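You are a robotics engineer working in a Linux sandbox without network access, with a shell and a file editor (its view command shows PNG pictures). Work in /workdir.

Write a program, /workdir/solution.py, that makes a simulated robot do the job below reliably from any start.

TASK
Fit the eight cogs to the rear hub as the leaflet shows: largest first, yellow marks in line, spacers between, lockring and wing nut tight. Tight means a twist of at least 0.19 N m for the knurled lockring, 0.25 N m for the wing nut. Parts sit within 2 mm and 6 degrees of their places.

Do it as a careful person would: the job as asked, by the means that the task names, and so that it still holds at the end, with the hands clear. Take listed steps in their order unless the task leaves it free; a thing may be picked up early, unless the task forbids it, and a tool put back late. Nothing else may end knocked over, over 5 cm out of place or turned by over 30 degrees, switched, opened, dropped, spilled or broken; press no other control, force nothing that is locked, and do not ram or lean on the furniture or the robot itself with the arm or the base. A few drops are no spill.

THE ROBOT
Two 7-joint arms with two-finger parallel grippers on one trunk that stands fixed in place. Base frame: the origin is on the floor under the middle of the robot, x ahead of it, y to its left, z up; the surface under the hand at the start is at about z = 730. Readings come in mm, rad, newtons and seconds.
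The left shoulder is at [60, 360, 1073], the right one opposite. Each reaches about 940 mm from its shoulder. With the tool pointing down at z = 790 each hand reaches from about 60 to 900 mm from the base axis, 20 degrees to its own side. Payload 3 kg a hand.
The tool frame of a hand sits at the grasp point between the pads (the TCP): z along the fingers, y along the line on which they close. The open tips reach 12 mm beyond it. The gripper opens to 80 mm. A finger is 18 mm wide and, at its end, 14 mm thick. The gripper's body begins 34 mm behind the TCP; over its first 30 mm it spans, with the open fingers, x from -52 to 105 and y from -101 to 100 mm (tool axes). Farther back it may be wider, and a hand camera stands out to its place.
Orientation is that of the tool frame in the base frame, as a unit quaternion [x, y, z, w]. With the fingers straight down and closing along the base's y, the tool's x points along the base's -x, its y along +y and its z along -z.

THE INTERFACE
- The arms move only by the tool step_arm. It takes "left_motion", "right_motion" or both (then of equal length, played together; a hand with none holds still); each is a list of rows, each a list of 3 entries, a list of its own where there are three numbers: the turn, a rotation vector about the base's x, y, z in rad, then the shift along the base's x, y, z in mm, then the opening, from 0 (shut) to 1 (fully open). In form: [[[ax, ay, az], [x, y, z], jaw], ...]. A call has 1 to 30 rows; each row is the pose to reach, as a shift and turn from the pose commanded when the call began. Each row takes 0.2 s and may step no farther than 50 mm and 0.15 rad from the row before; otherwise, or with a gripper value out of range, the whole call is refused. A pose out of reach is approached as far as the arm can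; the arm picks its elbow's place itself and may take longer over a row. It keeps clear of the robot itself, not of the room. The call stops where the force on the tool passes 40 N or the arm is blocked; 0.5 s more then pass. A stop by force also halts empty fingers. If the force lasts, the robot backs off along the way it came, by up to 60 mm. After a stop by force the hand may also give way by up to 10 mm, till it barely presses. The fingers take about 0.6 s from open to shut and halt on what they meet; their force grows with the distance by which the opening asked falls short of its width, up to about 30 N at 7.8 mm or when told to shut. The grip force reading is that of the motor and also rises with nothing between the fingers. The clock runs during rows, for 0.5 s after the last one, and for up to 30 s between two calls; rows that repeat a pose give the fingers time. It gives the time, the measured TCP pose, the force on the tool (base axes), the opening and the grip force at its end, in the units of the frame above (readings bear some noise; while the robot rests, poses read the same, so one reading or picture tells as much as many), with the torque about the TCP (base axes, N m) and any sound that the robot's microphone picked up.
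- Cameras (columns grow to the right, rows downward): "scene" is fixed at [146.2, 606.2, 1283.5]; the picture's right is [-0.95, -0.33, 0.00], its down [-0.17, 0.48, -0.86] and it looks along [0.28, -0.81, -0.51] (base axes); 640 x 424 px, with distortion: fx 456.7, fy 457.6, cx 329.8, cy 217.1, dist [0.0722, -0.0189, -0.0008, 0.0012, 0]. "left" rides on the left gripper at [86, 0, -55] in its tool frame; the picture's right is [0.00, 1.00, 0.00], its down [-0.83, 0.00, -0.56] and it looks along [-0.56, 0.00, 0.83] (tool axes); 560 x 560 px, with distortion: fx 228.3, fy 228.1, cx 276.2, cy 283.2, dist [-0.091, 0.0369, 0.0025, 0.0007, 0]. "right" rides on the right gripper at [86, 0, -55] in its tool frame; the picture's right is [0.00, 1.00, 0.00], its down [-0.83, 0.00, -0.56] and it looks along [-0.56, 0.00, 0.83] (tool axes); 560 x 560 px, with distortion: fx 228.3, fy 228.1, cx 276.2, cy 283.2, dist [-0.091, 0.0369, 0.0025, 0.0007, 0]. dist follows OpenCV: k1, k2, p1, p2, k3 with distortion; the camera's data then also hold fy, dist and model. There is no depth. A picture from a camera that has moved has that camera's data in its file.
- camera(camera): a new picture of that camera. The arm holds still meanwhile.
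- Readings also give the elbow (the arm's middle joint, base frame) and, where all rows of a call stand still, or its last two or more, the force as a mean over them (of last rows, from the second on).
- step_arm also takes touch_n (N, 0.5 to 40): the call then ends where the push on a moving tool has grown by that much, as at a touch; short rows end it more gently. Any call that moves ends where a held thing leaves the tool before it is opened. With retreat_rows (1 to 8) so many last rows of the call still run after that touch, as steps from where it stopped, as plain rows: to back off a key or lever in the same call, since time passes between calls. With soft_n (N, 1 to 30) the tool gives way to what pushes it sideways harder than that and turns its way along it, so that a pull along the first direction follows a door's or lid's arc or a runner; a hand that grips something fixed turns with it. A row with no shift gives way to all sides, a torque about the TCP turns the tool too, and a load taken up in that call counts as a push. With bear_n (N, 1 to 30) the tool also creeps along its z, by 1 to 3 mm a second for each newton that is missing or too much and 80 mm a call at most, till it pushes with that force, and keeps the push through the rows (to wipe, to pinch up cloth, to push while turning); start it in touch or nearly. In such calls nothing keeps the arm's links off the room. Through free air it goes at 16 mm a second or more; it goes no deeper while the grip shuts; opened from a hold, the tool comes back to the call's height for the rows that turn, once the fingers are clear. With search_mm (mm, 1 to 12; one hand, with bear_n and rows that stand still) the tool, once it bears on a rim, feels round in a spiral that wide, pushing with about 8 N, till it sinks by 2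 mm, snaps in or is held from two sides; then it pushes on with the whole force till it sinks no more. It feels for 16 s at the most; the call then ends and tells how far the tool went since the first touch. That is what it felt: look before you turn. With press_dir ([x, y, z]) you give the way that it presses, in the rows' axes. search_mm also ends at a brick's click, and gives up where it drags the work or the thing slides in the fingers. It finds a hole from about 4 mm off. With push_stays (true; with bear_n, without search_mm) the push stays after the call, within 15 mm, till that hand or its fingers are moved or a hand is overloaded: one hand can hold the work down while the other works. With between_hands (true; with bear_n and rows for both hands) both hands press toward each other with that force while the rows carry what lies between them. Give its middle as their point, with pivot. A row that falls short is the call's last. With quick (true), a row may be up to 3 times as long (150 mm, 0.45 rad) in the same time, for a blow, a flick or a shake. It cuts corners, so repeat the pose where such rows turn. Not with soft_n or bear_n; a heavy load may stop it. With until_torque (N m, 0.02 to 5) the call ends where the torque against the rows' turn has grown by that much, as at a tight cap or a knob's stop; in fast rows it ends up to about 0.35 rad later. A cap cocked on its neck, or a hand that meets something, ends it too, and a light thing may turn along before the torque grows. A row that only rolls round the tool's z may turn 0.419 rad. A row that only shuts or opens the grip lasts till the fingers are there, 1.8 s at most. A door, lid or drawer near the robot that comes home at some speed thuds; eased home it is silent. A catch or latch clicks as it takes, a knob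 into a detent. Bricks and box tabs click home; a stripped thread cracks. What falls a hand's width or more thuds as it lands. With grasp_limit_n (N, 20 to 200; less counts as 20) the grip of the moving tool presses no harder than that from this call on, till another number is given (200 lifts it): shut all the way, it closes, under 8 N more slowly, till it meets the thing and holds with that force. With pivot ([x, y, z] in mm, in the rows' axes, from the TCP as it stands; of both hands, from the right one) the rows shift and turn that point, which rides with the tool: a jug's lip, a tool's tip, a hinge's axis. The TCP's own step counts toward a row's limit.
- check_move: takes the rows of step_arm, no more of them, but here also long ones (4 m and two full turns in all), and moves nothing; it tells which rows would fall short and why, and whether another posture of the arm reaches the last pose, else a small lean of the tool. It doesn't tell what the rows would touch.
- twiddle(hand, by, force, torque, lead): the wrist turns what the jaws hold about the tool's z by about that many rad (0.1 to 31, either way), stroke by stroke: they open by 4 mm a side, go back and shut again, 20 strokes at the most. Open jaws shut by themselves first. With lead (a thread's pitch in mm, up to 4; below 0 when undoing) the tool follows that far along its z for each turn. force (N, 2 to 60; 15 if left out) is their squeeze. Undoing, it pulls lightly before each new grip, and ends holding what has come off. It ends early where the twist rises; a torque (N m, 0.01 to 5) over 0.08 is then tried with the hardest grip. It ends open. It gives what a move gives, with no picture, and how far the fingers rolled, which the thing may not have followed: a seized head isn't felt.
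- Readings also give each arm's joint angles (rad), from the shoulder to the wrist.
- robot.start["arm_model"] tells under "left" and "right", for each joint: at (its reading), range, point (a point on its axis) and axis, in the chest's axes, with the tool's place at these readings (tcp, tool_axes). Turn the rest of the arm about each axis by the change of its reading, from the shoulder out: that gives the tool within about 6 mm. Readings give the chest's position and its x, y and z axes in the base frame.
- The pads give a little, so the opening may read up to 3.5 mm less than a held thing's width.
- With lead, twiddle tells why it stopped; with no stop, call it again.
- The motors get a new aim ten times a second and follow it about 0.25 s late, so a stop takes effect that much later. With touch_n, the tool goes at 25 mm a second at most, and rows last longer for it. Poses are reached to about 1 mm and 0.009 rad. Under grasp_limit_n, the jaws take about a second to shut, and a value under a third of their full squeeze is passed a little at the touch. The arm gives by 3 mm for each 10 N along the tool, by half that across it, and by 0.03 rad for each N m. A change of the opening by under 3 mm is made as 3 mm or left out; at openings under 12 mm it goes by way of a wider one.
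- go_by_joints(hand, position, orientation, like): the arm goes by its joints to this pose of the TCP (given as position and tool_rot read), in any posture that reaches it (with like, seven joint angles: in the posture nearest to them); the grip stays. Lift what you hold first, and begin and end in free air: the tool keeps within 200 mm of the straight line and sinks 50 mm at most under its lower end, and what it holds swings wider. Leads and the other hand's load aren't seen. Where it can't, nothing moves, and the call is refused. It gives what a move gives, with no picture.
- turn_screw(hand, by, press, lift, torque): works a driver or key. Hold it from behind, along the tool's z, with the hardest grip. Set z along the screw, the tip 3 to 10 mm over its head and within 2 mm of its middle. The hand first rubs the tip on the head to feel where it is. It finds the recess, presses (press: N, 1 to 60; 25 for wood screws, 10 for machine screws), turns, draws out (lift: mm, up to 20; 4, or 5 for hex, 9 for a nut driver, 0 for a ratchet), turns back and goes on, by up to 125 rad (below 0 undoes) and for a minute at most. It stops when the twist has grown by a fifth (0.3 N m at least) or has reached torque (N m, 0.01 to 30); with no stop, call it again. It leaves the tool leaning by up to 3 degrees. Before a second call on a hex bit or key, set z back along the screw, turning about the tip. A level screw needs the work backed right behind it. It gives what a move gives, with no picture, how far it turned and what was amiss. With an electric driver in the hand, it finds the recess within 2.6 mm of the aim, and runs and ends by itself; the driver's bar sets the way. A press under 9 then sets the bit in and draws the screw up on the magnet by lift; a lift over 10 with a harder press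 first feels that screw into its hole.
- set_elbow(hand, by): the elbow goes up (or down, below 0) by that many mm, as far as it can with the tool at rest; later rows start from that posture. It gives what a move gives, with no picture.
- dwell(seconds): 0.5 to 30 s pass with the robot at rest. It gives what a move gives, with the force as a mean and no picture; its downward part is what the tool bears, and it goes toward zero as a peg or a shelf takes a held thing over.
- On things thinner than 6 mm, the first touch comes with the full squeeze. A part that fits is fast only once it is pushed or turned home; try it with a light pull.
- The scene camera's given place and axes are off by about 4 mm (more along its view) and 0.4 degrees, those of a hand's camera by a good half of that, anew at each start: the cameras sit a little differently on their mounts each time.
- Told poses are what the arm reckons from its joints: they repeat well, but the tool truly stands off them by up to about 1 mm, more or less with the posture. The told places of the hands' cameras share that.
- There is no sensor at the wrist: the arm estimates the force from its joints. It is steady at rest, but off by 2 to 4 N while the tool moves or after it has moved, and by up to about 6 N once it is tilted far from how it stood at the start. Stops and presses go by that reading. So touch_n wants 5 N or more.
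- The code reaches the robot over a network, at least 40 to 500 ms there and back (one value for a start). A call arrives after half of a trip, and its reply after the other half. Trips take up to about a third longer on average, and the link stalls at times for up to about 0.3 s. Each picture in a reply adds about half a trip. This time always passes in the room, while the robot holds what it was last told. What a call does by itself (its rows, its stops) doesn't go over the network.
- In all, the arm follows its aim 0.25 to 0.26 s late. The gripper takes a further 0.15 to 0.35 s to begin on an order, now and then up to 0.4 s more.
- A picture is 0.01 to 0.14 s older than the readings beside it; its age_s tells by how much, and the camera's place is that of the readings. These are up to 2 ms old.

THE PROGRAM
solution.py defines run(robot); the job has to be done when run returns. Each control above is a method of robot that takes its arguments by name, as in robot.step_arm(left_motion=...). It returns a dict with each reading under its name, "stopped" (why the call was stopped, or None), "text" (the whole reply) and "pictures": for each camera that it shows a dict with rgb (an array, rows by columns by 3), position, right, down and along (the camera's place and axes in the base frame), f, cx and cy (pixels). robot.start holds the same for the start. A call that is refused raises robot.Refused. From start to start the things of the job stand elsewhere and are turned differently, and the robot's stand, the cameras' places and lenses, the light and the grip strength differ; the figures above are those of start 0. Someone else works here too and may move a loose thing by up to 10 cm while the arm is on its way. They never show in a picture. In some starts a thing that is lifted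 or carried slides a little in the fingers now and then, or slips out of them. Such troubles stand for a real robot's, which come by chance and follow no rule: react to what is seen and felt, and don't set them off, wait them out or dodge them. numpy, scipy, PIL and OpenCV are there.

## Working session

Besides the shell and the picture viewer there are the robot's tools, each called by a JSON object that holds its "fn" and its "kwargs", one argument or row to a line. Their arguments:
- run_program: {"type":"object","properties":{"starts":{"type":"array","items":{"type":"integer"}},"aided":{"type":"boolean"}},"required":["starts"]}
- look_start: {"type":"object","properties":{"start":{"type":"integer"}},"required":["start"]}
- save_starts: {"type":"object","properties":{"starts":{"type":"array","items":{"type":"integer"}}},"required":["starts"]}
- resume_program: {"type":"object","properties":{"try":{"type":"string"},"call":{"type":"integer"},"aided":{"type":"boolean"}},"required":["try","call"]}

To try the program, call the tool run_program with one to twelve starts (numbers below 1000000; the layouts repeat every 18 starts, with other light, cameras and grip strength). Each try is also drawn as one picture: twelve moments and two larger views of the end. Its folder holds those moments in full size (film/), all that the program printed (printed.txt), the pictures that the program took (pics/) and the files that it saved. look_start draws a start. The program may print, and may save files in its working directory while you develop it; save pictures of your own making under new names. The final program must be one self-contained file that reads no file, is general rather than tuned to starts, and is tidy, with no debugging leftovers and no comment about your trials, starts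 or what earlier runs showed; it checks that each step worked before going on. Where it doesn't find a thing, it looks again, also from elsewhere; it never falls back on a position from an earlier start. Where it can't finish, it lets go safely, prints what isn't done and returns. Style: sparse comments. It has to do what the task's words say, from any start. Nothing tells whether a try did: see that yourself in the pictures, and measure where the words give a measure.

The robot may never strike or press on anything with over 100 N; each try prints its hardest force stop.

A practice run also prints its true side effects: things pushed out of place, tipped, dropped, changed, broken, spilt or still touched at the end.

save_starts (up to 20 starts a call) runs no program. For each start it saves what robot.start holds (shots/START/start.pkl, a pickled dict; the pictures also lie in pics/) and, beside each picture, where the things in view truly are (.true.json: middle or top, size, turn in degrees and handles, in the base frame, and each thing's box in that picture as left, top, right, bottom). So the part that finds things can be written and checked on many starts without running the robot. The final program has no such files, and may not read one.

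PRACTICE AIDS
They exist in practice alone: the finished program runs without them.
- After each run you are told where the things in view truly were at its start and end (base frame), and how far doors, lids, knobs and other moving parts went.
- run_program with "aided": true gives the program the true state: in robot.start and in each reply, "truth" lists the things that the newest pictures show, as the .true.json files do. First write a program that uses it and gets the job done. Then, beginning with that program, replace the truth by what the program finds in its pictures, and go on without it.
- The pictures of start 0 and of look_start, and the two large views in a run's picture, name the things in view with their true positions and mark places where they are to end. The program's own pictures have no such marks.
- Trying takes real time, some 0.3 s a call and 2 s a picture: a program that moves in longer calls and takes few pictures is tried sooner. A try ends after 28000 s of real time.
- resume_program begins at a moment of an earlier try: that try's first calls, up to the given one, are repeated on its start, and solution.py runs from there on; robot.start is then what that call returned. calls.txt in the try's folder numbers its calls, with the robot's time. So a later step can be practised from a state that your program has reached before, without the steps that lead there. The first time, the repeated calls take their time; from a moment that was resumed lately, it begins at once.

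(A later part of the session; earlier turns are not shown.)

```bash
cd /workdir; cat src/f_job.py
```

```text
# ---------------------------------------------------------------- the job

SIDEWAYS = aim(90, -90, 90)  # the right hand, level, with one finger above the other


class Job:
    def __init__(self, robot):
        self.robot = robot
        self.left, self.right = self.arms = Arm(robot, 'left'), Arm(robot, 'right')
        self.busy = self.right
        self.hub = self.mat = self.leaflet = None
        self.places, self.clarity = {}, {}
        self.supports, self.mounted, self.duds = [], [], []

    def other(self, arm):
        return self.right if arm is self.left else self.left

    # ---- looking

    def go(self, arm, goal, pace=45.0):
        """Travel, with the other hand out of the way."""
        self.busy, other = arm, self.other(arm)
        aside = goal.p[1] + 290 * other.sign
        if (aside - other.tool.p[1]) * other.sign > 10:
            other.travel(Pose([self.hub.p[0], aside, CRUISE + 30], other.tool.R))
        arm.travel(goal, pace)

    def look(self, arm):
        view = arm.look()
        view.solids = hub_solids(self.hub, self.mounted)
        return view

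    def look_down(self, x, y, z):
        arm = self.left if y > self.hub.p[1] else self.right
        self.go(arm, Pose([x, y, z], aim(0, 34)))
        return self.look(arm)

    def survey(self):
        for x, y in ((570, 210), (480, 150), (640, 260)):
            views = []
            for arm in self.arms:
                arm.reach(Pose([x, y * arm.sign - 40, TABLE + 310], aim(0, 34)), rest=2)
                picture = arm.picture()
                arm.eye.calibrate([picture, self.robot.start['pictures'][arm.side]], arm.width)
                views.append(arm.eye.view(picture, arm.tool, arm.width))
            self.hub = Pose(hub_spot(views, WORKSPACE))
            for arm, view in zip(self.arms, views):
                arm.eye.mat[:] = mat_tint([view], self.hub.p)
            self.mat = mat_area(views)
            if self.find_stripe():
                break
        else:
            raise Setback('the hub was not found')
        closer = [self.look_down(self.hub.p[0] + 50, self.hub.p[1] + y, CRUISE - 20) for y in (-100, -280, 100, 300)]
        self.leaflet = leaflet_foot(views + closer, self.mat)
        self.take_stock(closer, WORKSPACE, ORDER)
        self.search([part for part in ORDER if part not in self.places])
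        spacers = sorted((self.places.pop(part) for part in SPACERS if part in self.places), key=lambda pose: apart(pose.p, self.hub.p))
        self.places.update(zip(SPACERS, spacers))
        self.clarity.update({part: 1.0 for part in SPACERS})
        self.supports = [solid for part, pose in self.places.items() if abs(pose.p[2] - part.stand) < 1
                         for solid in part.support(pose)]

    def find_stripe(self):
        for arm, yaw in ((self.right, 0), (self.right, 120), (self.left, -120)):
            self.go(arm, Pose(raised(self.hub.p, CRUISE), aim(yaw)))
            view = self.look(arm)
            if not self.spot_hub([view], 12):
                return False
            stripe, share = max((bearing(view, YELLOW, self.hub, (17,), z) for z in (-10, -17, -24)), key=lambda b: b[1])
            if share > 0.025:
                turns = [Pose(self.hub.p, turn(Z, stripe + off)) for off in span(8, 2)]
                self.hub = hunt(view, BLOCK, turns, np.zeros((1, 3)))
                return self.spot_hub([view])
        return False

    def spot_hub(self, views, reach=3):
        """Bring the hub's pose up to date from the first view, and refine it with all."""
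        steps = span(reach, 1 + reach // 50)
        whole, edges = hub_edges(self.mounted, coarse=True), hub_edges(self.mounted)
        hub = hunt(views[0], whole, [self.hub], lattice(steps, steps, [0]))
        for view in views:
            view.solids = hub_solids(hub, self.mounted)
        block = fit(views[:1], BLOCK, hub, (2, 2, 0, 0, 0, 2))
        if agreement(views[0], BLOCK, block) > 0.4:
            hub = Pose(hub.p, block.R)
        hub = fit(views, edges, Pose(raised(hub.p, FREEHUB_TOP), hub.R), (2, 2, 0.5 * (len(views) > 1), 0, 0, 0))
        if max(agreement(view, outline, hub) for view in views for outline in (whole, edges)) < 0.33:
            return False
        self.hub = hub
        return True

    def could_rest(self, part, pose):
        """Whether there is something under a part at that height."""
        x, y, _ = abs(self.hub.inverse().place(pose.p))
        on_mat = all(low < at < high for at, (low, high) in zip(pose.p, self.mat))
        floor = BLOCK_TOP if x < 45 and y < 60 else MAT if on_mat else TABLE
        heights = [floor + part.height / 2] + [part.stand] * (floor == MAT)
        return min(abs(pose.p[2] - z) for z in heights) < 1

    def take_stock(self, views, area, parts, fallen=False):
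        """Note where these parts lie."""
        area = overlap(area, self.mat, 28)
        claims = [(self.clarity[part], part, pose) for part, pose in self.places.items() if part not in parts]
        seen = {}
        for part in parts:
            kind = SPACERS[0] if part in SPACERS else part
            if kind not in seen:
                seen[kind] = sightings(views, kind, area, fallen)
            shunned = [(self.hub.p, 30)] + [(p, 10) for dud, p in self.duds if dud is part]
            shunned += [(pose.p, 14) for _, other, pose in claims if other in SPACERS and other not in parts]
            claims += [(quality, part, pose) for quality, pose in seen[kind]
                       if quality > CLEAR and self.could_rest(part, pose)
                       and all(apart(pose.p, p) > reach for p, reach in shunned)]
        settled = allot(claims)
        self.clarity = {part: quality for part, (quality, _) in settled.items()}
        self.places = {part: pose for part, (_, pose) in settled.items()}

    def search(self, parts):
        """Look over the whole mat from lower down, beginning near the busy hand, till these parts are found."""
        (near, far), (first, last) = self.mat
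        stations = lattice((near + 110, far - 50), np.linspace(first + 80, last - 80, 4))
        for x, y in sorted(stations, key=lambda station: apart(station, self.busy.tool.p + 40 * X)):
            parts = [part for part in parts if part not in self.places]
            if not parts:
                return
            low = apart((x, y), self.hub.p) > 150 or abs(y - self.hub.p[1]) > 130
            view = self.look_down(x, y, TABLE + 140 if low else CRUISE - 20)
            self.take_stock([view], around(view.pose.p, 150), parts, fallen=True)

    # ---- taking a part

    def solids(self, part):
        hub = [(centre, radius, top) for centre, radius, _, top in hub_solids(self.hub, self.mounted)]
        block = [(p, 24, BLOCK_TOP) for p in self.hub.place(lattice((-25, 0, 25), (-40, -13, 13, 40), [0]))]
        others = [solid for other, pose in self.places.items() if other is not part for solid in other.bulk(pose)]
        return hub + block + others + self.supports

    def choose(self, part, pose, tried):
        solids = self.solids(part)

        def awkwardness(grip):
            place = over_hub(grip.arm, part, grip.held, self.hub, part.entry)
            if part.width > OPEN:
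                return abs(wrap(lean_and_yaw(place.R)[1] + 90)) / 5
            across = (pose.p[1] - self.hub.p[1]) * grip.arm.sign < 0
            rank = part.holds.index(grip.choice[1]) if grip.choice[1] in part.holds else 0
            return (strain(grip.arm, grip.tool) + strain(grip.arm, place) + 3 * across + rank + grip.bend / 3
                    + 0.5 * (grip.choice[2] < 0) + 4 * tried.count((grip.arm, grip.choice[1:])))

        arms = [self.left] if part.width > OPEN else self.arms
        best, least = None, np.inf
        for cost, grip in sorted(((awkwardness(grip), grip) for arm in arms for grip in grips(arm, part, pose)),
                                 key=lambda item: item[0]):
            if cost < least:
                cost += (np.maximum(7 - grip.gaps(solids, self.leaflet), 0) ** 2).sum() / 5
                best, least = (grip, cost) if cost < least else (best, least)
        return best if best.gaps(solids, self.leaflet).min() > -2 else None

    def approach(self, part, tried):
        """Hover over a part and see it from close; the grip for it."""
        for _ in range(6):
            if part not in self.places:
                self.search([part])
            if part not in self.places:
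                self.duds = []
                raise Missing('it was not found')
            expected = self.places[part]
            grip = self.choose(part, expected, tried)
            if grip is None:
                self.duds.append((part, self.places.pop(part).p))
                continue
            arm = grip.arm
            arm.jaw = grip.jaw
            self.go(arm, Pose(raised(grip.tool.p + grip.slide, expected.p[2] + 52), grip.tool.R))
            view = self.look(arm)
            quality, pose = pin_down(view, part, expected, 4)
            if quality > CLEAR:
                self.places[part] = pose
                yaw = min(part.grip_yaws(pose), key=lambda a: abs(wrap(a - expected.yaw - grip.choice[0])))
                if abs(wrap(yaw - expected.yaw - grip.choice[0])) < 12:
                    return Grip(arm, part, pose, yaw, *grip.choice[1:])
            else:
                self.take_stock([view], around(expected.p, 120), [part], fallen=True)
                if part not in self.places:
                    self.duds.append((part, expected.p))
        raise Setback('it was not where it seemed to be')

    def take(self, part, grip):
        arm, forked = grip.arm, part.width > OPEN
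        short = arm.touch(grip.tool.moved(grip.slide))
        if grip.slide.any() and short < 2.5:
            arm.settle(grip.tool.moved(grip.slide))
            short = arm.touch(grip.tool, 3)
        if short > 2.5:
            raise Setback('the fingers met something beside it')
        if forked:
            arm.grip(75)
        else:
            arm.shut()
            if abs(arm.width - part.width + 0.7) > 1.8:
                arm.grip(grip.jaw)
                raise Setback('the fingers did not close on it')
        held = Pose(grip.held.p * [1, 0, 1] + forked * 2.4 * Z, grip.held.R)
        arm.reach(arm.tool.moved(16 * Z), pace=2 if forked else 5)
        del self.places[part]
        return held

    # ---- putting it on

    def in_hand(self, view, part, guess, tool):
        """The pose of a held part, which may have slid or swung between the pads; None if it doesn't show."""
        spin, swing = 3 * bool(part.teeth), 24 * (part.bore > 15)
        steady = fit([view], part.outline, guess, (2, 2, 0.05, 0, 0, spin))
        swings = [Pose(guess.p, turn(tool.R[:, 1], angle) @ guess.R) for angle in span(swing, 4)]
        slid = hunt(view, part.outline, swings, lattice(span(6, 1.5), [0], span(6, 1.5)) @ tool.R.T)
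        slid = fit([view], part.outline, slid, (2, 2, 2, swing / 8, swing / 8, spin))
        doubt = 0.12 if part.radius > 15 else 0.3  # the distance of a small thing is hard to tell
        if part.quality(view, slid) - doubt > max(part.quality(view, steady), 0.12):
            return slid
        return steady if part.quality(view, steady) > 0.25 else None

    def line_up(self, arm, part, held):
        """Bring a held part right over the axle; its pose in the hand."""
        views = []
        for back in (70, 0):
            goal = over_hub(arm, part, held, self.hub, AXLE_TOP + 18 + part.height / 2)
            goal = goal.moved(back * behind(goal.R))
            if back:
                self.go(arm, goal, 15 if part.width > OPEN else 45)
            else:
                arm.reach(goal, 15, rest=2)
            view = self.look(arm)
            view.solids = []
            pose = self.in_hand(view, part, arm.tool @ held, arm.tool)
            if pose is None and not abs(arm.width - part.width) < 3:
                raise Setback('it is no longer in the hand')
            pose = pose or arm.tool @ held
            held = arm.tool.inverse() @ pose
            hide(view, part, pose)
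            views.append(view)
            if not any(self.spot_hub(views, reach) for reach in (3, 20, 110)):
                raise Setback('the hub was not seen')
        return held

    def thread_on(self, arm, part, held, line_up):
        """Feel a held part onto the hub and lower it as far as the hand can go."""
        for twist in (0, 1.5, -1.5, 3, -3):
            held = line_up(arm, part, held)
            hub = Pose(self.hub.p, turn(Z, twist) @ self.hub.R)
            start = over_hub(arm, part, held, hub, part.entry + 2.5 + hub.p[2] - FREEHUB_TOP)
            if arm.touch(start) < 4:
                arm.settle(start)
                arm.feel()
                if self.deep_enough(arm, part, held):
                    return held
            arm.reach(Pose(raised(arm.tool.p, start.p[2] + 12), arm.tool.R), pace=5)
        raise Setback('it would not go on')

    def deep_enough(self, arm, part, held):
        middle = (arm.tool @ held).p
        deepest = part.seat + 7.5 if part.stroke else part.entry - (2.6 if part.bore > 15 else 10)
        return middle[2] - self.hub.p[2] + FREEHUB_TOP < deepest and apart(middle, self.hub.p) < 8

    def hand_over(self, part, held):
        """The widest cog rides in the left hand's fork till the right hand has pinched its rim."""
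        giver, taker = self.arms
        held = self.line_up(giver, part, held)
        if giver.touch(over_hub(giver, part, held, self.hub, FREEHUB_TOP + 16)) > 2.5:
            raise Setback('it caught on the axle')
        pinch = Pose((giver.tool @ held).p - 35 * Y + 0.5 * Z, SIDEWAYS)
        taker.jaw = 24
        taker.reach(Pose(raised(self.hub.p - 220 * Y, CRUISE), SIDEWAYS))
        taker.reach(pinch.moved(-55 * Y), rest=1)
        if taker.touch(pinch) < 3:
            taker.grip(0)
            if 0.6 < taker.width < 4:
                return taker.tool.inverse() @ giver.tool @ held
        self.unpinch()
        raise Setback('the other hand missed it')

    def lower_pinched(self, part, held):
        giver, taker = self.arms
        giver.grip(OPEN)
        giver.reach(giver.tool.moved(-1.5 * Z))
        giver.reach(giver.tool.moved(40 * Y), pace=5)
        giver.reach(giver.tool.moved(60 * Y + 65 * Z))
        giver.reach(Pose(raised(self.hub.p + 80 * Y, CRUISE - 10), aim(90, 34)))
        giver.reach(Pose(raised(self.hub.p + 50 * Y, AXLE_TOP + 20), aim(90, 34)), rest=2)
        try:
            self.thread_on(taker, part, held, self.watch_pinched)
            taker.reach(Pose(raised(taker.tool.p, FREEHUB_TOP - 6), SIDEWAYS), pace=3)
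        finally:
            self.unpinch()

    def unpinch(self):
        arm = self.right
        arm.grip(30)
        arm.reach(arm.tool.moved(-32 * Y), pace=5)
        arm.reach(arm.tool.moved(-40 * Y + 50 * Z))
        arm.reach(Pose(raised(self.hub.p - 220 * Y, CRUISE + 40), SIDEWAYS))
        arm.reach(Pose(arm.tool.p, aim(0)))

    def watch_pinched(self, arm, part, held):
        view = self.look(self.left)
        view.solids = []
        view.blank(arm.tool.place(finger_points(0, 4)))
        pose = self.in_hand(view, part, arm.tool @ held, arm.tool)
        if pose is None:
            raise Setback('it is no longer in the hand')
        hide(view, part, pose)
        self.spot_hub([view])
        return arm.tool.inverse() @ pose

    def screw_down(self, arm, part, held):
        """Turn a threaded part home stroke by stroke, going down with its 1 mm pitch."""
        if lean(arm.tool.R @ DOWN) > 2:
            over = (arm.tool @ held).p + part.holds[0][1] * Z
            arm.grip(part.clear)
            arm.reach(Pose(over, aim(lean_and_yaw(arm.tool.R)[1])), pace=5, rest=1)
        room = arm.tool.p[2] - part.lowest
        turns = sunk = 0.0
        while turns < 10:
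            if arm.roll_left() < 1:
                if lean(arm.tool.R @ DOWN) > 0.9:
                    arm.play([(-lean_and_yaw(arm.tool.R)[0], np.zeros(3))])
                arm.roll(-part.stroke, part.clear, sink=min(turns, room) - sunk)
                sunk = min(turns, room)
            left = arm.roll_left()
            free = arm.roll(min(left, part.stroke), 0, **part.running)
            turns += max(left - arm.roll_left(), 0.5) / (2 * np.pi)
            twist = arm.let_go(part.clear)
            if (turns > 6.6 or part is NUT and (twist > 0.2 or not free)) and self.nip_up(arm, part):
                return
        raise Setback('it does not get tight')

    def nip_up(self, arm, part):
        """Short turns with no stop, since a stop springs back and loosens; whether the part is tight."""
        twists = []
        while len(twists) < 3 or len(twists) < 7 and max(twists[-2:]) > 0.12:
            if arm.roll_left() < 0.2:
                arm.roll(-part.stroke, part.clear)
            arm.roll(0.2, 0, 0.05)
            twists.append(arm.let_go(part.clear))
            if len(twists) > 1 and min(twists[-1], np.mean(twists[-2:])) > part.twist:
                return True
        return False

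    def put_back(self, part, grip):
        arm = grip.arm
        arm.rise(CRUISE - 15, pace=15)
        self.go(arm, grip.tool.moved(25 * Z), 15)
        arm.touch(grip.tool)
        arm.grip(grip.jaw)
        arm.touch(arm.tool.moved(grip.slide), 3)
        self.places[part] = grip.tool @ grip.held

    def mount(self, part, tried):
        grip = self.approach(part, tried)
        tried.append((grip.arm, grip.choice[1:]))
        arm, held, forked = grip.arm, self.take(part, grip), part.width > OPEN
        try:
            held = self.hand_over(part, held) if forked else self.thread_on(arm, part, held, self.line_up)
        except Setback:
            if forked or arm.width > part.width - 4:
                self.put_back(part, grip)
            raise
        if forked:
            self.lower_pinched(part, held)
        elif part.stroke:
            self.screw_down(arm, part, held)
        else:
            arm.move(arm.tool.moved(Z))
            arm.grip(arm.width + 10)
        arm.rise(CRUISE - 15)

    # ---- checking

    def see_on_hub(self, arm, part):
        """Look at the hub from the side; the part's pose on it, or None."""
        arm.jaw = OPEN
        beside = raised(self.hub.p + 125 * arm.sign * Y, max(part.seat, FREEHUB_TOP) + 25)
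        self.go(arm, Pose(beside, aim(90 * arm.sign, 34)))
        view = self.look(arm)
        any(self.spot_hub([view], reach) for reach in (3, 20))
        askew = 2 * (part.bore > 15)
        seat = Pose(raised(self.hub.p, part.seat), self.hub.R)
        tilts = [Pose(seat.p, turn(turn(Z, side)[:, 0], 9) @ seat.R) for side in range(0, 360, 45) if askew]
        heights = np.arange(-2, max(part.entry - part.seat, 6) + 2, 0.5)
        pose = hunt(view, part.outline, [seat] + tilts, lattice(span(1.5, 1.5), [0], heights))
        pose = fit([view], part.outline, pose, (1, 0.3, 2, askew, askew, 0))
        return part.face_on(view, pose) if part.quality(view, pose) > 0.3 else None

    def tap_down(self, part, pose):
        """Press on the high side of a wide cog that hangs askew on the splines."""
        high = -level(pose.R[:, 2])
        arm = self.left if high[1] > 0 else self.right
        spot, R = self.hub.p + 36 * high, aim(np.clip(heading(high) * arm.sign, 30, 120) * arm.sign, 34)
        arm.jaw = 0
        self.go(arm, Pose(raised(spot, pose.p[2] + 32), R))
        arm.touch(Pose(raised(spot, part.seat + 19), R))
        arm.rise(CRUISE - 15)

    def screw_further(self, part, pose):
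        arm, tool = self.busy, Pose(pose.p + part.holds[0][1] * Z, aim(wrap(pose.yaw, 180)))
        arm.jaw = part.clear
        self.go(arm, Pose(raised(tool.p, CRUISE), tool.R))
        arm.touch(tool)
        self.screw_down(arm, part, tool.inverse() @ pose)
        arm.rise(CRUISE - 15)

    def is_on(self, part):
        """Whether a part shows on the hub, from either side. One that sits too high is helped down."""
        for help_left in (2, 1, 0):
            poses = []
            for arm in (self.busy, self.other(self.busy)):
                poses += filter(None, [self.see_on_hub(arm, part)])
                if poses and poses[-1].p[2] < part.seat + 3.5:
                    return True
                if poses and lean(poses[-1].R) > 5:
                    break
            if not poses:
                return False
            pose = min(poses, key=lambda pose: pose.p[2])
            if help_left and part.stroke:
                self.screw_further(part, pose)
            elif help_left and part.radius > 39:
                self.tap_down(part, pose)
            elif not part.stroke and pose.p[2] < part.entry - 2:
                return True  # what merely hangs on the splines goes down under the next part
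        raise Setback(f'the {part.name} sits too high')

    def fit_part(self, part):
        tried, put_on = [], False
        for _ in range(5):
            try:
                self.mount(part, tried)
                put_on = at_hub = True
            except (Setback, self.robot.Refused) as why:
                missing = isinstance(why, Missing)
                if missing and put_on:
                    return print(f'{part.name}: put on, but not seen clearly')
                print(f'{part.name}: {why}')
                self.free_hands()
                at_hub = missing or part not in self.places and apart(self.busy.tool.p, self.hub.p) < 100
            if at_hub and self.is_on(part):
                return
        raise Setback(f'the {part.name} kept failing')

    def free_hands(self):
        for arm in self.arms:
            arm.grip(OPEN if arm.width > 65 else arm.width + 12)
            arm.move(Pose(raised(arm.tool.p, max(arm.tool.p[2], CRUISE)), arm.tool.R), pace=15)

    def stand_clear(self):
        self.free_hands()
        for arm in self.arms:
            arm.jaw = OPEN
            arm.move(Pose([480, 300 * arm.sign - 60, CRUISE + 80], aim(0)))


def hide(view, part, pose):
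    faces = [-part.height / 2, part.height / 2]
    reach = 28 if part is NUT else part.radius + 1
    hole = pose.place(circle(part.bore - 1.5).points) if part.height < 5 else None
    view.blank(pose.place(np.vstack([circle(reach, z).points for z in faces])), hole)


def run(robot):
    job = Job(robot)
    try:
        job.survey()
        for part in ORDER:
            job.fit_part(part)
            job.mounted.append(part)
    except (Setback, robot.Refused) as why:
        print(f'Not fitted ({why}):', ', '.join(part.name for part in ORDER if part not in job.mounted))
    job.stand_clear()
```

```bash
cd /workdir; cat src/a_head.py src/d_arm.py src/e_plan.py
```

```text
"""Fit eight cogs, their spacers, the lockring, sleeve, washer and wing nut to a rear hub."""
from functools import cached_property, lru_cache
from itertools import product

import cv2
import numpy as np
from scipy.optimize import linear_sum_assignment
from scipy.spatial.transform import Rotation

X, Y, Z = np.eye(3)
UPRIGHT = np.eye(3)
DOWN = np.diag([-1.0, 1.0, -1.0])


def turn(axis, degrees):
    return Rotation.from_rotvec(np.radians(degrees) * np.asarray(axis, float)).as_matrix()


def rotvec(R):
    return Rotation.from_matrix(R).as_rotvec()


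def aim(yaw, tilt=0.0, roll=0.0):
    """Tool axes: fingers down, with the wrist leaning by tilt toward yaw."""
    return turn(Z, yaw) @ turn(Y, tilt) @ DOWN @ turn(Z, roll)


def unit(v):
    return v / (np.linalg.norm(v, axis=-1, keepdims=True) + 1e-12)


def wrap(degrees, period=360.0):
    return (degrees + period / 2) % period - period / 2


def heading(v):
    return np.degrees(np.arctan2(v[1], v[0]))


def lean(R):
    return np.degrees(np.arccos(np.clip(R[2, 2], -1, 1)))


def apart(a, b):
    return float(np.hypot(a[0] - b[0], a[1] - b[1]))


def raised(p, z):
    return np.array([p[0], p[1], z], float)


def lattice(*axes):
    return np.array(list(product(*axes)), float)


def span(half, step):
    return np.arange(-half, half + step / 2, step)


class Pose:
    def __init__(self, p, R=UPRIGHT):
        self.p, self.R = np.array(p, float), R

    def __matmul__(self, other):
        return Pose(self.p + self.R @ other.p, self.R @ other.R)

    def inverse(self):
        return Pose(-self.p @ self.R, self.R.T)

    def place(self, points):
        return self.p + np.asarray(points, float) @ self.R.T

    def moved(self, shift):
        return Pose(self.p + shift, self.R)

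    @property
    def yaw(self):
        return heading(self.R[:, 0])


# ---------------------------------------------------------------- arms

CRUISE = TABLE + 220
STILL = (np.zeros(3), np.zeros(3))


class Setback(Exception):
    """A step that didn't work."""


class Missing(Setback):
    """A part that is nowhere on the tray."""


def lean_and_yaw(R):
    swing = unit(np.cross(-Z, R[:, 2])) * np.arccos(np.clip(-R[2, 2], -1, 1))
    return swing, heading((Rotation.from_rotvec(-swing).as_matrix() @ R @ DOWN)[:, 0])


class Arm:
    def __init__(self, robot, side):
        self.robot, self.side, self.reply = robot, side, robot.start
        self.sign = 1 if side == 'left' else -1
        self.shoulder = np.array([60.0, 360 * self.sign, 1073])
        self.roll_range = robot.start['arm_model'][side]['range'][6]
        self.posture = self.joints
        self.jaw = OPEN
        self.eye = Eye(robot.start['pictures'][side], self.tool)

    def reading(self, name):
        return np.array(self.reply[f'{self.side}_{name}'], float)

    @property
    def tool(self):
        return Pose(self.reading('position'), Rotation.from_quat(self.reading('tool_rot')).as_matrix())

    @property
    def width(self):
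        return float(self.reading('width'))

    @property
    def joints(self):
        return self.reading('joint angles')

    def picture(self):
        return self.robot.camera(camera=self.side)['pictures'][self.side]

    def look(self):
        return self.eye.view(self.picture(), self.tool, self.width)

    def eased(self, p, R):
        """Tool axes, leaned outward as far as the wrist needs to stay off the shoulder."""
        out = unit((p - self.shoulder) * [1, 1, 0])
        for _ in range(4):
            room = np.linalg.norm(p - 207 * R[..., 2] - 88 * out - self.shoulder, axis=-1, keepdims=True)
            R = Rotation.from_rotvec(np.cross(Z, out) * np.maximum(228 - room, 0) / 207).as_matrix() @ R
        return R

    def wrist_roll(self, pose):
        """About where the last joint stands for a pose, in degrees."""
        swing, yaw = lean_and_yaw(pose.R)
        return self.sign * (self.unwound(yaw) - heading(pose.p - self.shoulder)) - 55 * min(np.linalg.norm(swing) / 0.6, 1)

    def unwound(self, yaw):
        return wrap(yaw + 30 * self.sign) - 30 * self.sign

    def way(self, goal):
        """Places and axes from here to a goal, turning the way round that the last joint allows."""
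        start = self.tool
        (swing, yaw), (last_swing, last_yaw) = lean_and_yaw(start.R), lean_and_yaw(goal.R)
        by_joint = heading(start.p - self.shoulder) + self.sign * np.degrees(self.joints[6])
        yaw = by_joint + wrap(yaw - by_joint)
        twist = wrap(last_yaw - yaw) if abs(wrap(last_yaw - yaw)) < 20 else self.unwound(last_yaw) - yaw
        t = np.linspace(0, 1, 120)[:, None]
        places = start.p + t * (goal.p - start.p)
        axes = (Rotation.from_rotvec(swing + t * (last_swing - swing))
                * Rotation.from_rotvec(np.radians(yaw + t * twist) * Z)).as_matrix() @ DOWN
        return places, self.eased(places, axes)

    def rows(self, steps):
        return {f'{self.side}_motion': [[by.tolist(), shift.tolist(), min(self.jaw / OPEN, 1.0)] for by, shift in steps]}

    def play(self, steps, **options):
        """Run steps of (turn, shift); False if they were stopped."""
        self.reply = self.robot.step_arm(**self.rows(steps), **options)
        if 'left the tool' in (self.reply['stopped'] or ''):
            raise Setback('it slipped out of the fingers')
        return not self.reply['stopped']

    def move(self, goal, pace=45.0, rest=0, **options):
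        """Go straight to a pose, pace mm to the row; False if stopped on the way."""
        for _ in range(4):
            start = self.tool
            places, axes = self.way(goal)
            path = np.vstack([np.zeros(6), np.hstack([rotvec(axes @ start.R.T), places - start.p])])
            turns, shifts = (np.linalg.norm(np.diff(half, axis=0), axis=1) for half in (path[:, :3], path[:, 3:]))
            due = np.hstack([0, np.cumsum(np.maximum(turns / 0.14, shifts / pace) + 1e-9)])
            until = due[due <= 20][-1]
            marks = np.linspace(0, until, int(np.ceil(until)) + 1)[1:]
            steps = [(row[:3], row[3:]) for row in np.stack([np.interp(marks, due, column) for column in path.T], 1)]
            if not self.play(steps + steps[-1:] * rest, **options):
                return False
            if until == due[-1]:
                break
        return True

    def reach(self, goal, pace=45.0, rest=0):
        if not self.move(goal, pace, rest) or np.linalg.norm(self.tool.p - goal.p) > 8:
            raise Setback('the arm was held up')

    def settle(self, goal):
        if np.linalg.norm(self.tool.p - goal.p) > 0.3:
            self.move(goal, rest=1)

    def rise(self, z, pace=45.0):
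        if self.tool.p[2] < z - 2:
            self.reach(Pose(raised(self.tool.p, z), self.tool.R), pace)

    def travel(self, goal, pace=45.0):
        """Go to a pose over the top of everything and come to rest there."""
        swung = np.linalg.norm(rotvec(goal.R @ self.tool.R.T))
        if apart(goal.p, self.tool.p) > 25 or swung > 0.3:
            self.rise(min(CRUISE, max(goal.p[2], CRUISE - 20)), pace)
            if goal.p[2] < CRUISE - 25:
                self.reach(Pose(raised(goal.p, CRUISE), goal.R), pace)
        self.reach(goal, pace, rest=2)

    def touch(self, goal, pace=5.0):
        """Go to a pose gently; how far short of it the tool stopped."""
        self.move(goal, pace, touch_n=8)
        return float(np.linalg.norm(self.tool.p - goal.p))

    def grip(self, jaw, **options):
        self.jaw = min(jaw, OPEN)
        self.play([STILL] * 3, **options)

    def shut(self):
        self.grip(0, grasp_limit_n=20)
        self.grip(0, grasp_limit_n=200)

    def let_go(self, jaw):
        """Open the fingers; the twist that they held, which is free of the wrist's drift this way."""
        before = self.reading('wrist_torque')[2]
        self.grip(jaw)
        return before - self.reading('wrist_torque')[2]

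    def feel(self):
        """Feel for the fit and push down as far as it goes."""
        self.play([STILL] * 3, bear_n=5, search_mm=3, press_dir=[0, 0, -1])

    def roll(self, by, jaw, rate=0.41, sink=0.0, **options):
        """Set the jaws, then roll about the upright, clockwise from above; False if stopped."""
        self.jaw = jaw
        return self.play([(-t * by * Z, -t * sink * Z) for t in np.linspace(0, 1, int(abs(by) / rate) + 2)], **options)

    def roll_left(self):
        """How far the wrist can still roll clockwise."""
        low, high = self.roll_range
        return (self.joints[6] - low if self.sign > 0 else high - self.joints[6]) - 0.15


# ---------------------------------------------------------------- choosing a grip

LEAFLET_SLOPE = np.radians(65)


def filled(boxes, step):
    return np.vstack([lattice(*(np.linspace(a, b, int(abs(b - a) / step) + 2) for a, b in box)) for box in boxes])


PALM = filled([((-20, 20), (-101, 101), (-34, -106)), ((-27, 27), (-45, 45), (-42, -106)), ((-52, -27), (-16, 16), (-45, -80)),
               ((27, 75), (-12, 12), (-55, -90)), ((75, 105), (-22, 22), (-50, -81)), ((-40, 40), (-40, 40), (-110, -180))], 13)


@lru_cache
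def finger_points(shut, opened):
    boxes = [((-9, 9), (side * (shut / 2 + near), side * (opened / 2 + far)), z) for side in (-1, 1)
             for near, far, z in ((0, 14.6, (-5.5, 12)), (9, 20, (-13, -6)), (15, 27, (-34, -20)))]
    return filled(boxes, 6)


def level(v):
    return unit(v * [1, 1, 0])


def behind(R):
    """The level direction from the TCP away from the hand's camera."""
    return level(-R[:, 0] - R[:, 2])


class Grip:
    """A way to take a part: the tool's pose, the opening, and the level shift to come in from."""

    def __init__(self, arm, part, pose, yaw, hold, slide=0.0):
        tilt, rise = hold
        self.arm, self.choice = arm, (yaw - pose.yaw, hold, slide)
        self.jaw = min(part.width + 15, OPEN)
        self.fingers = finger_points(min(part.width, 75), self.jaw)
        p = pose.p + rise * Z + tilt / 24 * turn(Z, yaw)[:, 0]
        R = arm.eased(p, aim(yaw, tilt))
        self.bend = np.degrees(np.linalg.norm(rotvec(R @ aim(yaw, tilt).T)))
        floor = min(MAT, pose.p[2] - (part.radius if toppled(pose) else part.height / 2))
        self.tool = Pose(raised(p, max(p[2], floor + 0.5 - (self.fingers @ R[2]).min())), R)
        self.slide = slide * behind(R)
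        self.held = self.tool.inverse() @ pose
        if toppled(pose) and self.held.R[0, 2] < 0:
            self.held.R = self.held.R @ turn(X, 180)

    def gaps(self, solids, leaflet):
        """How near the hand comes to each solid, to the mat, and to the leaflet that leans back behind the mat."""
        shifts = [share * self.slide for share in ((0, 0.5, 1) if self.slide.any() else (0,))]
        palm, fingers = (np.vstack([self.tool.place(points) + shift for shift in shifts]) for points in (PALM, self.fingers))
        points = np.vstack([palm, fingers])
        before = np.interp(points[:, 1], *leaflet) - points[:, 0]
        gaps = [palm[:, 2].min() - MAT, (before * np.sin(LEAFLET_SLOPE) + (points[:, 2] - TABLE) * np.cos(LEAFLET_SLOPE)).min()]
        for centre, radius, top in solids:
            low = points[points[:, 2] < top + 10]
            if len(low) and apart(centre, self.tool.p) < 220:
                gaps.append(np.maximum(np.hypot(*(low[:, :2] - centre[:2]).T) - radius, low[:, 2] - top).min())
        return np.array(gaps)


def grips(arm, part, pose):
    flat = toppled(pose) or pose.p[2] < MAT + 4
    holds = ((0, 0.0),) if flat else part.holds
    slides = (36, -36) if part.width > OPEN else (22, -22) if part.width > OPEN - 5 else (0,)
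    return [Grip(arm, part, pose, yaw, hold, slide) for hold, yaw, slide in product(holds, part.grip_yaws(pose), slides)]


def over_hub(arm, part, held, hub, z):
    """The tool pose that holds a part level over the hub, with its middle at height z."""
    swing, yaw = lean_and_yaw(held.R.T)
    wanted = 90 * arm.sign if np.linalg.norm(swing) > 0.25 else 0
    return Pose(raised(hub.p, z), turn(Z, hub.yaw if part.teeth else wanted - yaw)) @ held.inverse()


def strain(arm, tool):
    """How awkward a pose is for an arm."""
    swing, yaw = lean_and_yaw(tool.R)
    roll = arm.wrist_roll(tool)
    easy = 85 * arm.sign if np.linalg.norm(swing) > 0.25 else 0
    return (wrap(yaw - easy) / 45) ** 2 / 2 + max(roll - 95, -185 - roll, 0) + max(apart(tool.p, arm.shoulder) - 680, 0) / 10
```

```bash
cd /workdir; cat src/c_parts.py
```

```text
# ---------------------------------------------------------------- parts

TABLE = 730.0
MAT = TABLE + 9
BLOCK_TOP = TABLE + 23
FLANGE_TOP = TABLE + 98.5
FIRST_SEAT = TABLE + 105
FREEHUB_TOP = TABLE + 140.5
AXLE_TOP = TABLE + 176.5
OPEN = 80.0
CLEAR = 0.42  # the least quality of a sighting that counts
WORKSPACE = ((200, 800), (-620, 480))
TOOTH = ((0, 1.2, 1.5, 2.0, 2.5, 3.0, 3.5, 4.0, 4.5, 5.0, 5.5, 6.4),
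         (1.45, 1.45, 0.8, -0.3, -1.4, -2.27, -2.9, -3.55, -3.9, -4.05, -4.17, -4.25))


class Part:
    """A ring with its origin in the middle. stand and seat: its height on the tray and on the hub."""
    teeth = 0
    holds = ((0, 9.0),)  # lean of the hand, and height of the TCP over the middle
    stroke = 0.0  # of threaded parts: rad to a stroke

    def __init__(self, name, radius, bore, height, colour, stand, seat):
        self.name, self.radius, self.bore, self.height, self.colour = name, radius, bore, height, colour
        self.stand, self.seat = stand, seat
        self.width = 2 * radius
        self.rims = (bore, radius)
        self.face = (bore + radius) / 2
        self.entry = (FREEHUB_TOP if bore > 8 else AXLE_TOP) + height / 2
        self.outline = circle(radius, height / 2, height) + circle(bore, height / 2, height, hole=True)
        if height > 5:
            self.outline += shaft(radius, 2 - height / 2, height / 2 - 1)

    def edges(self, pose):
        return self.outline

    def spins(self, pose):
        """The turns about the upright that a search has to tell apart."""
        return [0]

    def face_on(self, view, pose):
        """The pose, turned about its axis to what the picture shows."""
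        return pose

    def looks_right(self, view, pose):
        return view.share(self.colour, pose.place(circle(self.face, self.height / 2).points))

    def lit_inside(self, view, pose, z):
        """1 if the middle is as light as the face, as with a peg in it; 0 if it is a dark bore."""
        middle, face = (view.lightness(pose.place(ring.points))
                        for ring in (circle(2.5, z), circle(self.face, self.height / 2)))
        return np.clip((middle / face - 0.62) / 0.22, 0, 1)

    def quality(self, view, pose):
        edges = self.edges(pose)
        shape = (agreement(view, edges, pose) + match(view, edges, pose, np.zeros((1, 3)))[0]) / 2
        return shape * min(1.0, 0.2 + self.looks_right(view, pose))

    def guesses(self, views, area, z, fallen):
        return [Pose(raised(xy, z)) for xy in ring_spots(views, area, z + self.height / 2, self.rims, self.colour, self.face)]

    def grip_yaws(self, pose):
        return pose.yaw + np.arange(0, 360, 15)

    def support(self, pose):
        """What it lies on in the tray, as upright cylinders (middle, radius, top)."""
        return []

    def bulk(self, pose):
        return [(pose.p, self.radius, pose.p[2] + self.height / 2)]


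def bearing(view, colour, pose, radii, z, order=1):
    """Turn about the pose's axis toward a patch of colour, and the share of a circle that the patch takes."""
    angles = np.radians(np.arange(0, 360, 3))
    points = pose.place(np.vstack([arc(r, angles, z).points for r in radii]))
    phase = np.tile(np.exp(1j * order * angles), len(radii))
    mean = np.mean(phase * view.shows(colour, points) * view.sees(points))
    return np.degrees(np.angle(mean)) / order, abs(mean)


class Cog(Part):
    """x runs along the yellow mark."""

    def __init__(self, teeth, seat):
        radius, pitch = 6.35 / np.sin(np.pi / teeth), 2 * np.pi / teeth
        super().__init__(f'{teeth}-tooth cog', radius + 1.45, 16.5, 1.6, STEEL, TABLE + 32, seat)
        self.teeth, self.width = teeth, 2 * self.radius * np.cos(np.radians(10))
        self.rims, self.face = (16.5,), 19.0
        self.holds = ((0, -8.8),) if self.width > OPEN else ((34, 7.5),) if seat < FREEHUB_TOP - 7 else ((0, 9.5),)

        def rim(a):
            return radius + np.interp(abs(wrap(a - np.pi / 2, pitch)) * radius, *TOOTH)
        flank = np.array([0.5, 1.75, 2.2, 2.7, 3.3, 4.2, 5.2]) / radius
        flank = np.hstack([-flank[::-1], flank, pitch / 2])
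        splines = np.arange(9)[:, None] * 40.0
        self.outline = (arc(rim, (np.pi / 2 + np.arange(teeth)[:, None] * pitch + flank).ravel(), 0.8, 1.6)
                        + arc(16, np.radians(splines + [-3, 3]).ravel(), 0.8, 1.6, hole=True)
                        + arc(17, np.radians(splines + [14, 20, 26]).ravel(), 0.8, 1.6, hole=True))
        self.outline.points[:, :2] *= 1.025  # bright steel looks a little larger than it is

    def spins(self, pose):
        return np.arange(-3, 4) * 360 / self.teeth / 7

    def yellowness(self, view, pose):
        """How yellow the face is toward each tooth's turn, against the rest of it."""
        angles = np.arange(self.teeth) * 2 * np.pi / self.teeth
        points = pose.place(np.vstack([arc(r, angles, 0.8).points for r in np.linspace(18, self.radius - 6.5, 4)]))
        green = view.tints(points)[:, 1].reshape(4, -1)
        return ((green - np.median(green)) * view.sees(points).reshape(4, -1)).mean(0)

    def face_on(self, view, pose):
        return Pose(pose.p, pose.R @ turn(Z, self.yellowness(view, pose).argmax() * 360 / self.teeth))

    def grip_yaws(self, pose):
        return pose.yaw + np.arange(0, 360, 10 if self.width > OPEN else 20)

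    def support(self, pose):
        return [(pose.p, 20, pose.p[2] - 1), (pose.p, 15, pose.p[2] + 5)]


class Spacer(Part):
    """On the tray, x runs along the bar that it lies on."""

    def __init__(self, number, seat):
        super().__init__(f'spacer {number}', 21, 17.5, 3, RED, TABLE + 26.5, seat)
        self.holds = ((34, 7.5),) if seat < FREEHUB_TOP - 7 else ((0, 9.0),)

    def face_on(self, view, pose):
        return Pose(pose.p, pose.R @ turn(Z, bearing(view, WOOD, pose, (9, 12), -1.5, 2)[0]))

    def support(self, pose):
        return [(p, 7, pose.p[2] - 1.5) for p in pose.place(lattice((-17, -6, 6, 17), [0], [0]))]


class Lockring(Part):
    """Once it is tight, the pads slide on its knurl."""
    holds = ((0, 9.5),)
    stroke, clear, lowest, twist, running = 4.6, 52, TABLE + 153.7, 0.2, {}


class Sleeve(Part):
    """It stands, or it lies with x up."""
    holds = ((20, 10.0), (34, 10.0), (50, 10.0), (0, 9.0))
    ends = np.radians(np.arange(-70, 71, 10))
    on_side = arc(9, ends, 9) + arc(9, ends, -9) + shaft(9, -8, 8) + shaft(9, -7, 7)

    def edges(self, pose):
        return self.on_side if toppled(pose) else self.outline

    def spins(self, pose):
        return np.arange(0, 180, 10) if toppled(pose) else [0]

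    def looks_right(self, view, pose):
        if toppled(pose):
            back = pose.place(np.vstack([arc(9, self.ends[3:-3], z).points for z in (-4, 0, 4)]))
            shading = np.linalg.norm(sample(view.grain, view.project(back)[None])[0], axis=1) * view.sees(back)
            return view.share(STEEL, back) * min(shading.mean() / 0.55, 1) ** 2 - 0.3
        on_tray = pose.p[2] < BLOCK_TOP + 12
        return super().looks_right(view, pose) - on_tray * self.lit_inside(view, pose, 9)

    def guesses(self, views, area, z, fallen):
        spots = ring_spots(views, area, z, (9.5, 10.5), STEEL, 4.0) if fallen else []
        return super().guesses(views, area, z, fallen) + [Pose(raised(xy, z), turn(Y, -90)) for xy in spots]

    def grip_yaws(self, pose):
        return heading(pose.R[:, 2]) + np.array([0, 180]) if toppled(pose) else super().grip_yaws(pose)


class Washer(Part):
    holds = ((0, 8.5), (20, 8.5))

    def looks_right(self, view, pose):
        on_peg = abs(pose.p[2] - self.stand) < 4
        return super().looks_right(view, pose) * (self.lit_inside(view, pose, 4) if on_peg else 1)

    def support(self, pose):
        return [(pose.p, 7, pose.p[2] + 5)]


class WingNut(Part):
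    """x runs along the wings."""
    holds = ((0, 8.5), (20, 11.0), (34, 11.0))
    stroke, clear, lowest, twist, running = np.pi, 68, TABLE + 177, 0.36, {'rate': 0.15, 'until_torque': 0.42}

    def face_on(self, view, pose):
        return Pose(pose.p, pose.R @ turn(Z, bearing(view, BRASS, pose, (15, 18, 21, 24), 9, 2)[0]))

    def grip_yaws(self, pose):
        return pose.yaw + np.array([0, 180])

    def bulk(self, pose):
        return [(p, 10, pose.p[2] + 16) for p in pose.place(lattice((-18, 0, 18), [0], [0]))]


def toppled(pose):
    return lean(pose.R) > 60


COGS = [Cog(teeth, FIRST_SEAT + 4.6 * k) for k, teeth in enumerate((21, 19, 17, 16, 15, 14, 13, 12))]
SPACERS = [Spacer(k + 1, FIRST_SEAT + 2.3 + 4.6 * k) for k in range(7)]
LOCKRING = Lockring('lockring', 20.3, 10.2, 14, STEEL, MAT + 7, TABLE + 142)
SLEEVE = Sleeve('sleeve', 9, 5.1, 18, STEEL, MAT + 9, TABLE + 151.5)
WASHER = Washer('washer', 11, 5.2, 2, STEEL, TABLE + 22, TABLE + 161.5)
NUT = WingNut('wing nut', 10, 5, 12, BRASS, MAT + 6, TABLE + 168.5)
ORDER = [part for pair in zip(COGS, SPACERS) for part in pair] + [COGS[-1], LOCKRING, SLEEVE, WASHER, NUT]

# the hub's frame: origin on top of the freehub, x toward its yellow stripe
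BLOCK = join([line(raised(a, BLOCK_TOP - FREEHUB_TOP), raised(b, BLOCK_TOP - FREEHUB_TOP), 28) for a, b in
              (((-45, -56), (-45, 56)), ((45, -56), (45, 56)), ((-41, 60), (41, 60)), ((-41, -60), (41, -60)))])
SPINDLE = (circle(14.25, 0, 10, hole=True) + circle(16.6, 0, 30) + circle(8, 2.5, 10) + shaft(17, -30, -1)
           + circle(4.3, AXLE_TOP - FREEHUB_TOP) + circle(4.3, AXLE_TOP - FREEHUB_TOP) + shaft(5, 4, 34))
HUB = BLOCK + SPINDLE + circle(29, FLANGE_TOP - FREEHUB_TOP, 3)


# ---------------------------------------------------------------- finding things

def around(p, reach):
    return (int(p[0] - reach), int(p[0] + reach)), (int(p[1] - reach), int(p[1] + reach))


def overlap(area, other, margin=0):
    return tuple((max(a, c - margin), min(b, d + margin)) for (a, b), (c, d) in zip(area, other))


def plan(view, area, z):
    """The picture redrawn from above at height z, one pixel to the millimetre, and where it is valid."""
    xs, ys = np.meshgrid(*(np.arange(*side, dtype=np.float32) for side in area), indexing='ij')
    uv = view.project(np.dstack([xs, ys, np.full_like(xs, z)]))
    return sample(view.tone, uv, cv2.INTER_CUBIC), cv2.erode(sample(view.free, uv), np.ones((5, 5)))


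def ring_map(views, area, z, rims, colour=None, face=0.0):
    """How well circles at height z, with a colour at the radius face, fit round each point of an area."""
    steps = span(int(max(*rims, face)) + 3, 1.0)
    offset = steps + 1j * steps[:, None]

    def band(radii):
        weight = sum(np.exp(-0.5 * ((abs(offset) - r) / 0.7) ** 2) for r in radii)
        return (weight / weight.sum()).astype(np.float32)
    want = (band(rims) * np.exp(2j * np.angle(offset))).astype(np.complex64)
    field = seen = painted = 0
    for view in views:
        tone, valid = plan(view, area, z)
        field += edge_field(tone) * valid[..., None]
        seen += valid
        painted += valid if colour is None else valid * (colour_of(tint(tone) - view.mat) == colour)
    count = np.maximum(cv2.filter2D(seen, -1, band(rims)) + 0.3, 1)
    edges = cv2.filter2D(field[..., 0], -1, want.real) + cv2.filter2D(field[..., 1], -1, want.imag)
    return edges / count * np.minimum(0.1 + cv2.filter2D(painted, -1, band([face])) / count, 1)


def peaks(score, area, count, floor):
    tops = np.argwhere((score == cv2.dilate(score, np.ones((11, 11)))) & (score > floor))
    return tops[np.argsort(-score[tuple(tops.T)])][:count] + [area[0][0], area[1][0]]


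def in_sight(view, p, radius):
    return view.sees(p + circle(radius).points).mean()


def best_view(views, p, radius):
    return max(views, key=lambda view: in_sight(view, p, radius) ** 2 / np.linalg.norm(view.pose.p - p))


def pin_down(view, part, pose, reach=3.0):
    """How well a part shows near a guess at the right height, and its pose."""
    turns = [Pose(pose.p, turn(Z, spin) @ pose.R) for spin in part.spins(pose)]
    pose = hunt(view, part.edges(pose), turns, lattice(span(reach, 1), span(reach, 1), [0]))
    pose = fit([view], part.edges(pose), pose, (3, 3, 0, 0, 0, 5 if len(turns) > 1 else 0))
    pose = part.face_on(view, pose)
    return part.quality(view, pose), pose


@lru_cache(maxsize=8)
def ring_spots(views, area, z, rims, colour, face):
    return peaks(ring_map(views, area, z, rims, colour, face), area, 10, 0.12)


def sightings(views, part, area, fallen):
    """Quality and pose of whatever looks like the part, on its stand or fallen onto something."""
    heights = {part.stand} | {floor + part.height / 2 for floor in (MAT, TABLE, BLOCK_TOP) if fallen}
    guesses = [(best_view(views, pose.p, part.radius), pose)
               for z in heights for pose in part.guesses(tuple(views), area, z, fallen)]
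    return [pin_down(view, part, pose) for view, pose in guesses if in_sight(view, pose.p, part.radius) > 0.55]


def allot(claims):
    """Settle claims of (quality, part, pose) so that each spot goes to one part."""
    spots, table = [], {}
    for quality, part, pose in sorted(claims, key=lambda claim: -claim[0]):
        same = [k for k, (p, radius) in enumerate(spots) if apart(p, pose.p) < radius]
        if not same:
            spots.append((pose.p, max(part.radius, 14)))
        table.setdefault((ORDER.index(part), same[0] if same else len(spots) - 1), (quality, pose))
    worth = np.zeros((len(ORDER), len(spots)))
    for cell, (quality, _) in table.items():
        worth[cell] = quality - CLEAR / 2
    return {ORDER[cell[0]]: table[cell] for cell in zip(*linear_sum_assignment(-worth)) if cell in table}


def hub_spot(views, area):
    score = sum(ring_map(views, area, z, rims) for z, rims in
                ((FLANGE_TOP, (29,)), (FREEHUB_TOP, (14.25, 16.75)), (AXLE_TOP, (4.3,)), (TABLE + 47, (29,))))
    return raised(peaks(score, area, 1, -np.inf)[0], FREEHUB_TOP)


def hub_edges(mounted, coarse=False):
    edges = HUB if coarse else SPINDLE
    return join([edges] + [part.outline.lifted(part.seat - FREEHUB_TOP) for part in mounted[-3:]
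                           if coarse or part.seat > FREEHUB_TOP])


def hub_solids(hub, mounted):
    fixed = [(29, TABLE + 44, TABLE + 47), (11, TABLE + 47, FLANGE_TOP), (29, FLANGE_TOP - 3, FLANGE_TOP),
             (16.5, FLANGE_TOP, FREEHUB_TOP), (4.9, FREEHUB_TOP, AXLE_TOP - 0.5)]
    fitted = [(part.radius - (3 if part.teeth else 0), part.seat - part.height / 2, part.seat + part.height / 2)
              for part in mounted]
    return [(hub.p, *solid) for solid in fixed + fitted]


def mat_area(views):
    blue = 0
    for view in views:
        tone, valid = plan(view, WORKSPACE, MAT)
        blue += valid * (colour_of(tint(tone) - view.mat) == BLUE)
    patches, labels = cv2.connectedComponents(cv2.morphologyEx(np.uint8(blue > 0.5), cv2.MORPH_OPEN, np.ones((9, 9))))
    if patches < 2:
        return WORKSPACE
    inside = np.argwhere(labels == 1 + np.bincount(labels.ravel())[1:].argmax()) + [WORKSPACE[0][0], WORKSPACE[1][0]]
    return tuple(map(tuple, np.percentile(inside, (0.2, 99.8), axis=0).T.astype(int).tolist()))


def leaflet_foot(views, mat):
    """For places along y, the x at which the bare table behind the mat ends."""
    (_, edge), (first, last) = mat
    area = ((edge + 12, edge + 150), (first, last))
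    covered = 0
    for view in views:
        tone, valid = plan(view, area, TABLE)
        covered += valid * np.where(colour_of(tint(tone) - view.mat) == WOOD, -1, 1)
    covered = cv2.blur(np.float32(covered >= 0), (15, 9)) > 0.6
    covered[-1] = True
    foot = cv2.erode(np.float32(covered.argmax(0))[None], np.ones((1, 41)))[0]
    return np.arange(first, last), edge + 10 + foot


def mat_tint(views, centre):
    points = np.vstack([raised(centre, MAT) + circle(radius).points for radius in (75, 90, 105)])
    return np.median(np.vstack([view.tints(points)[view.sees(points) > 0] for view in views]), 0)
```

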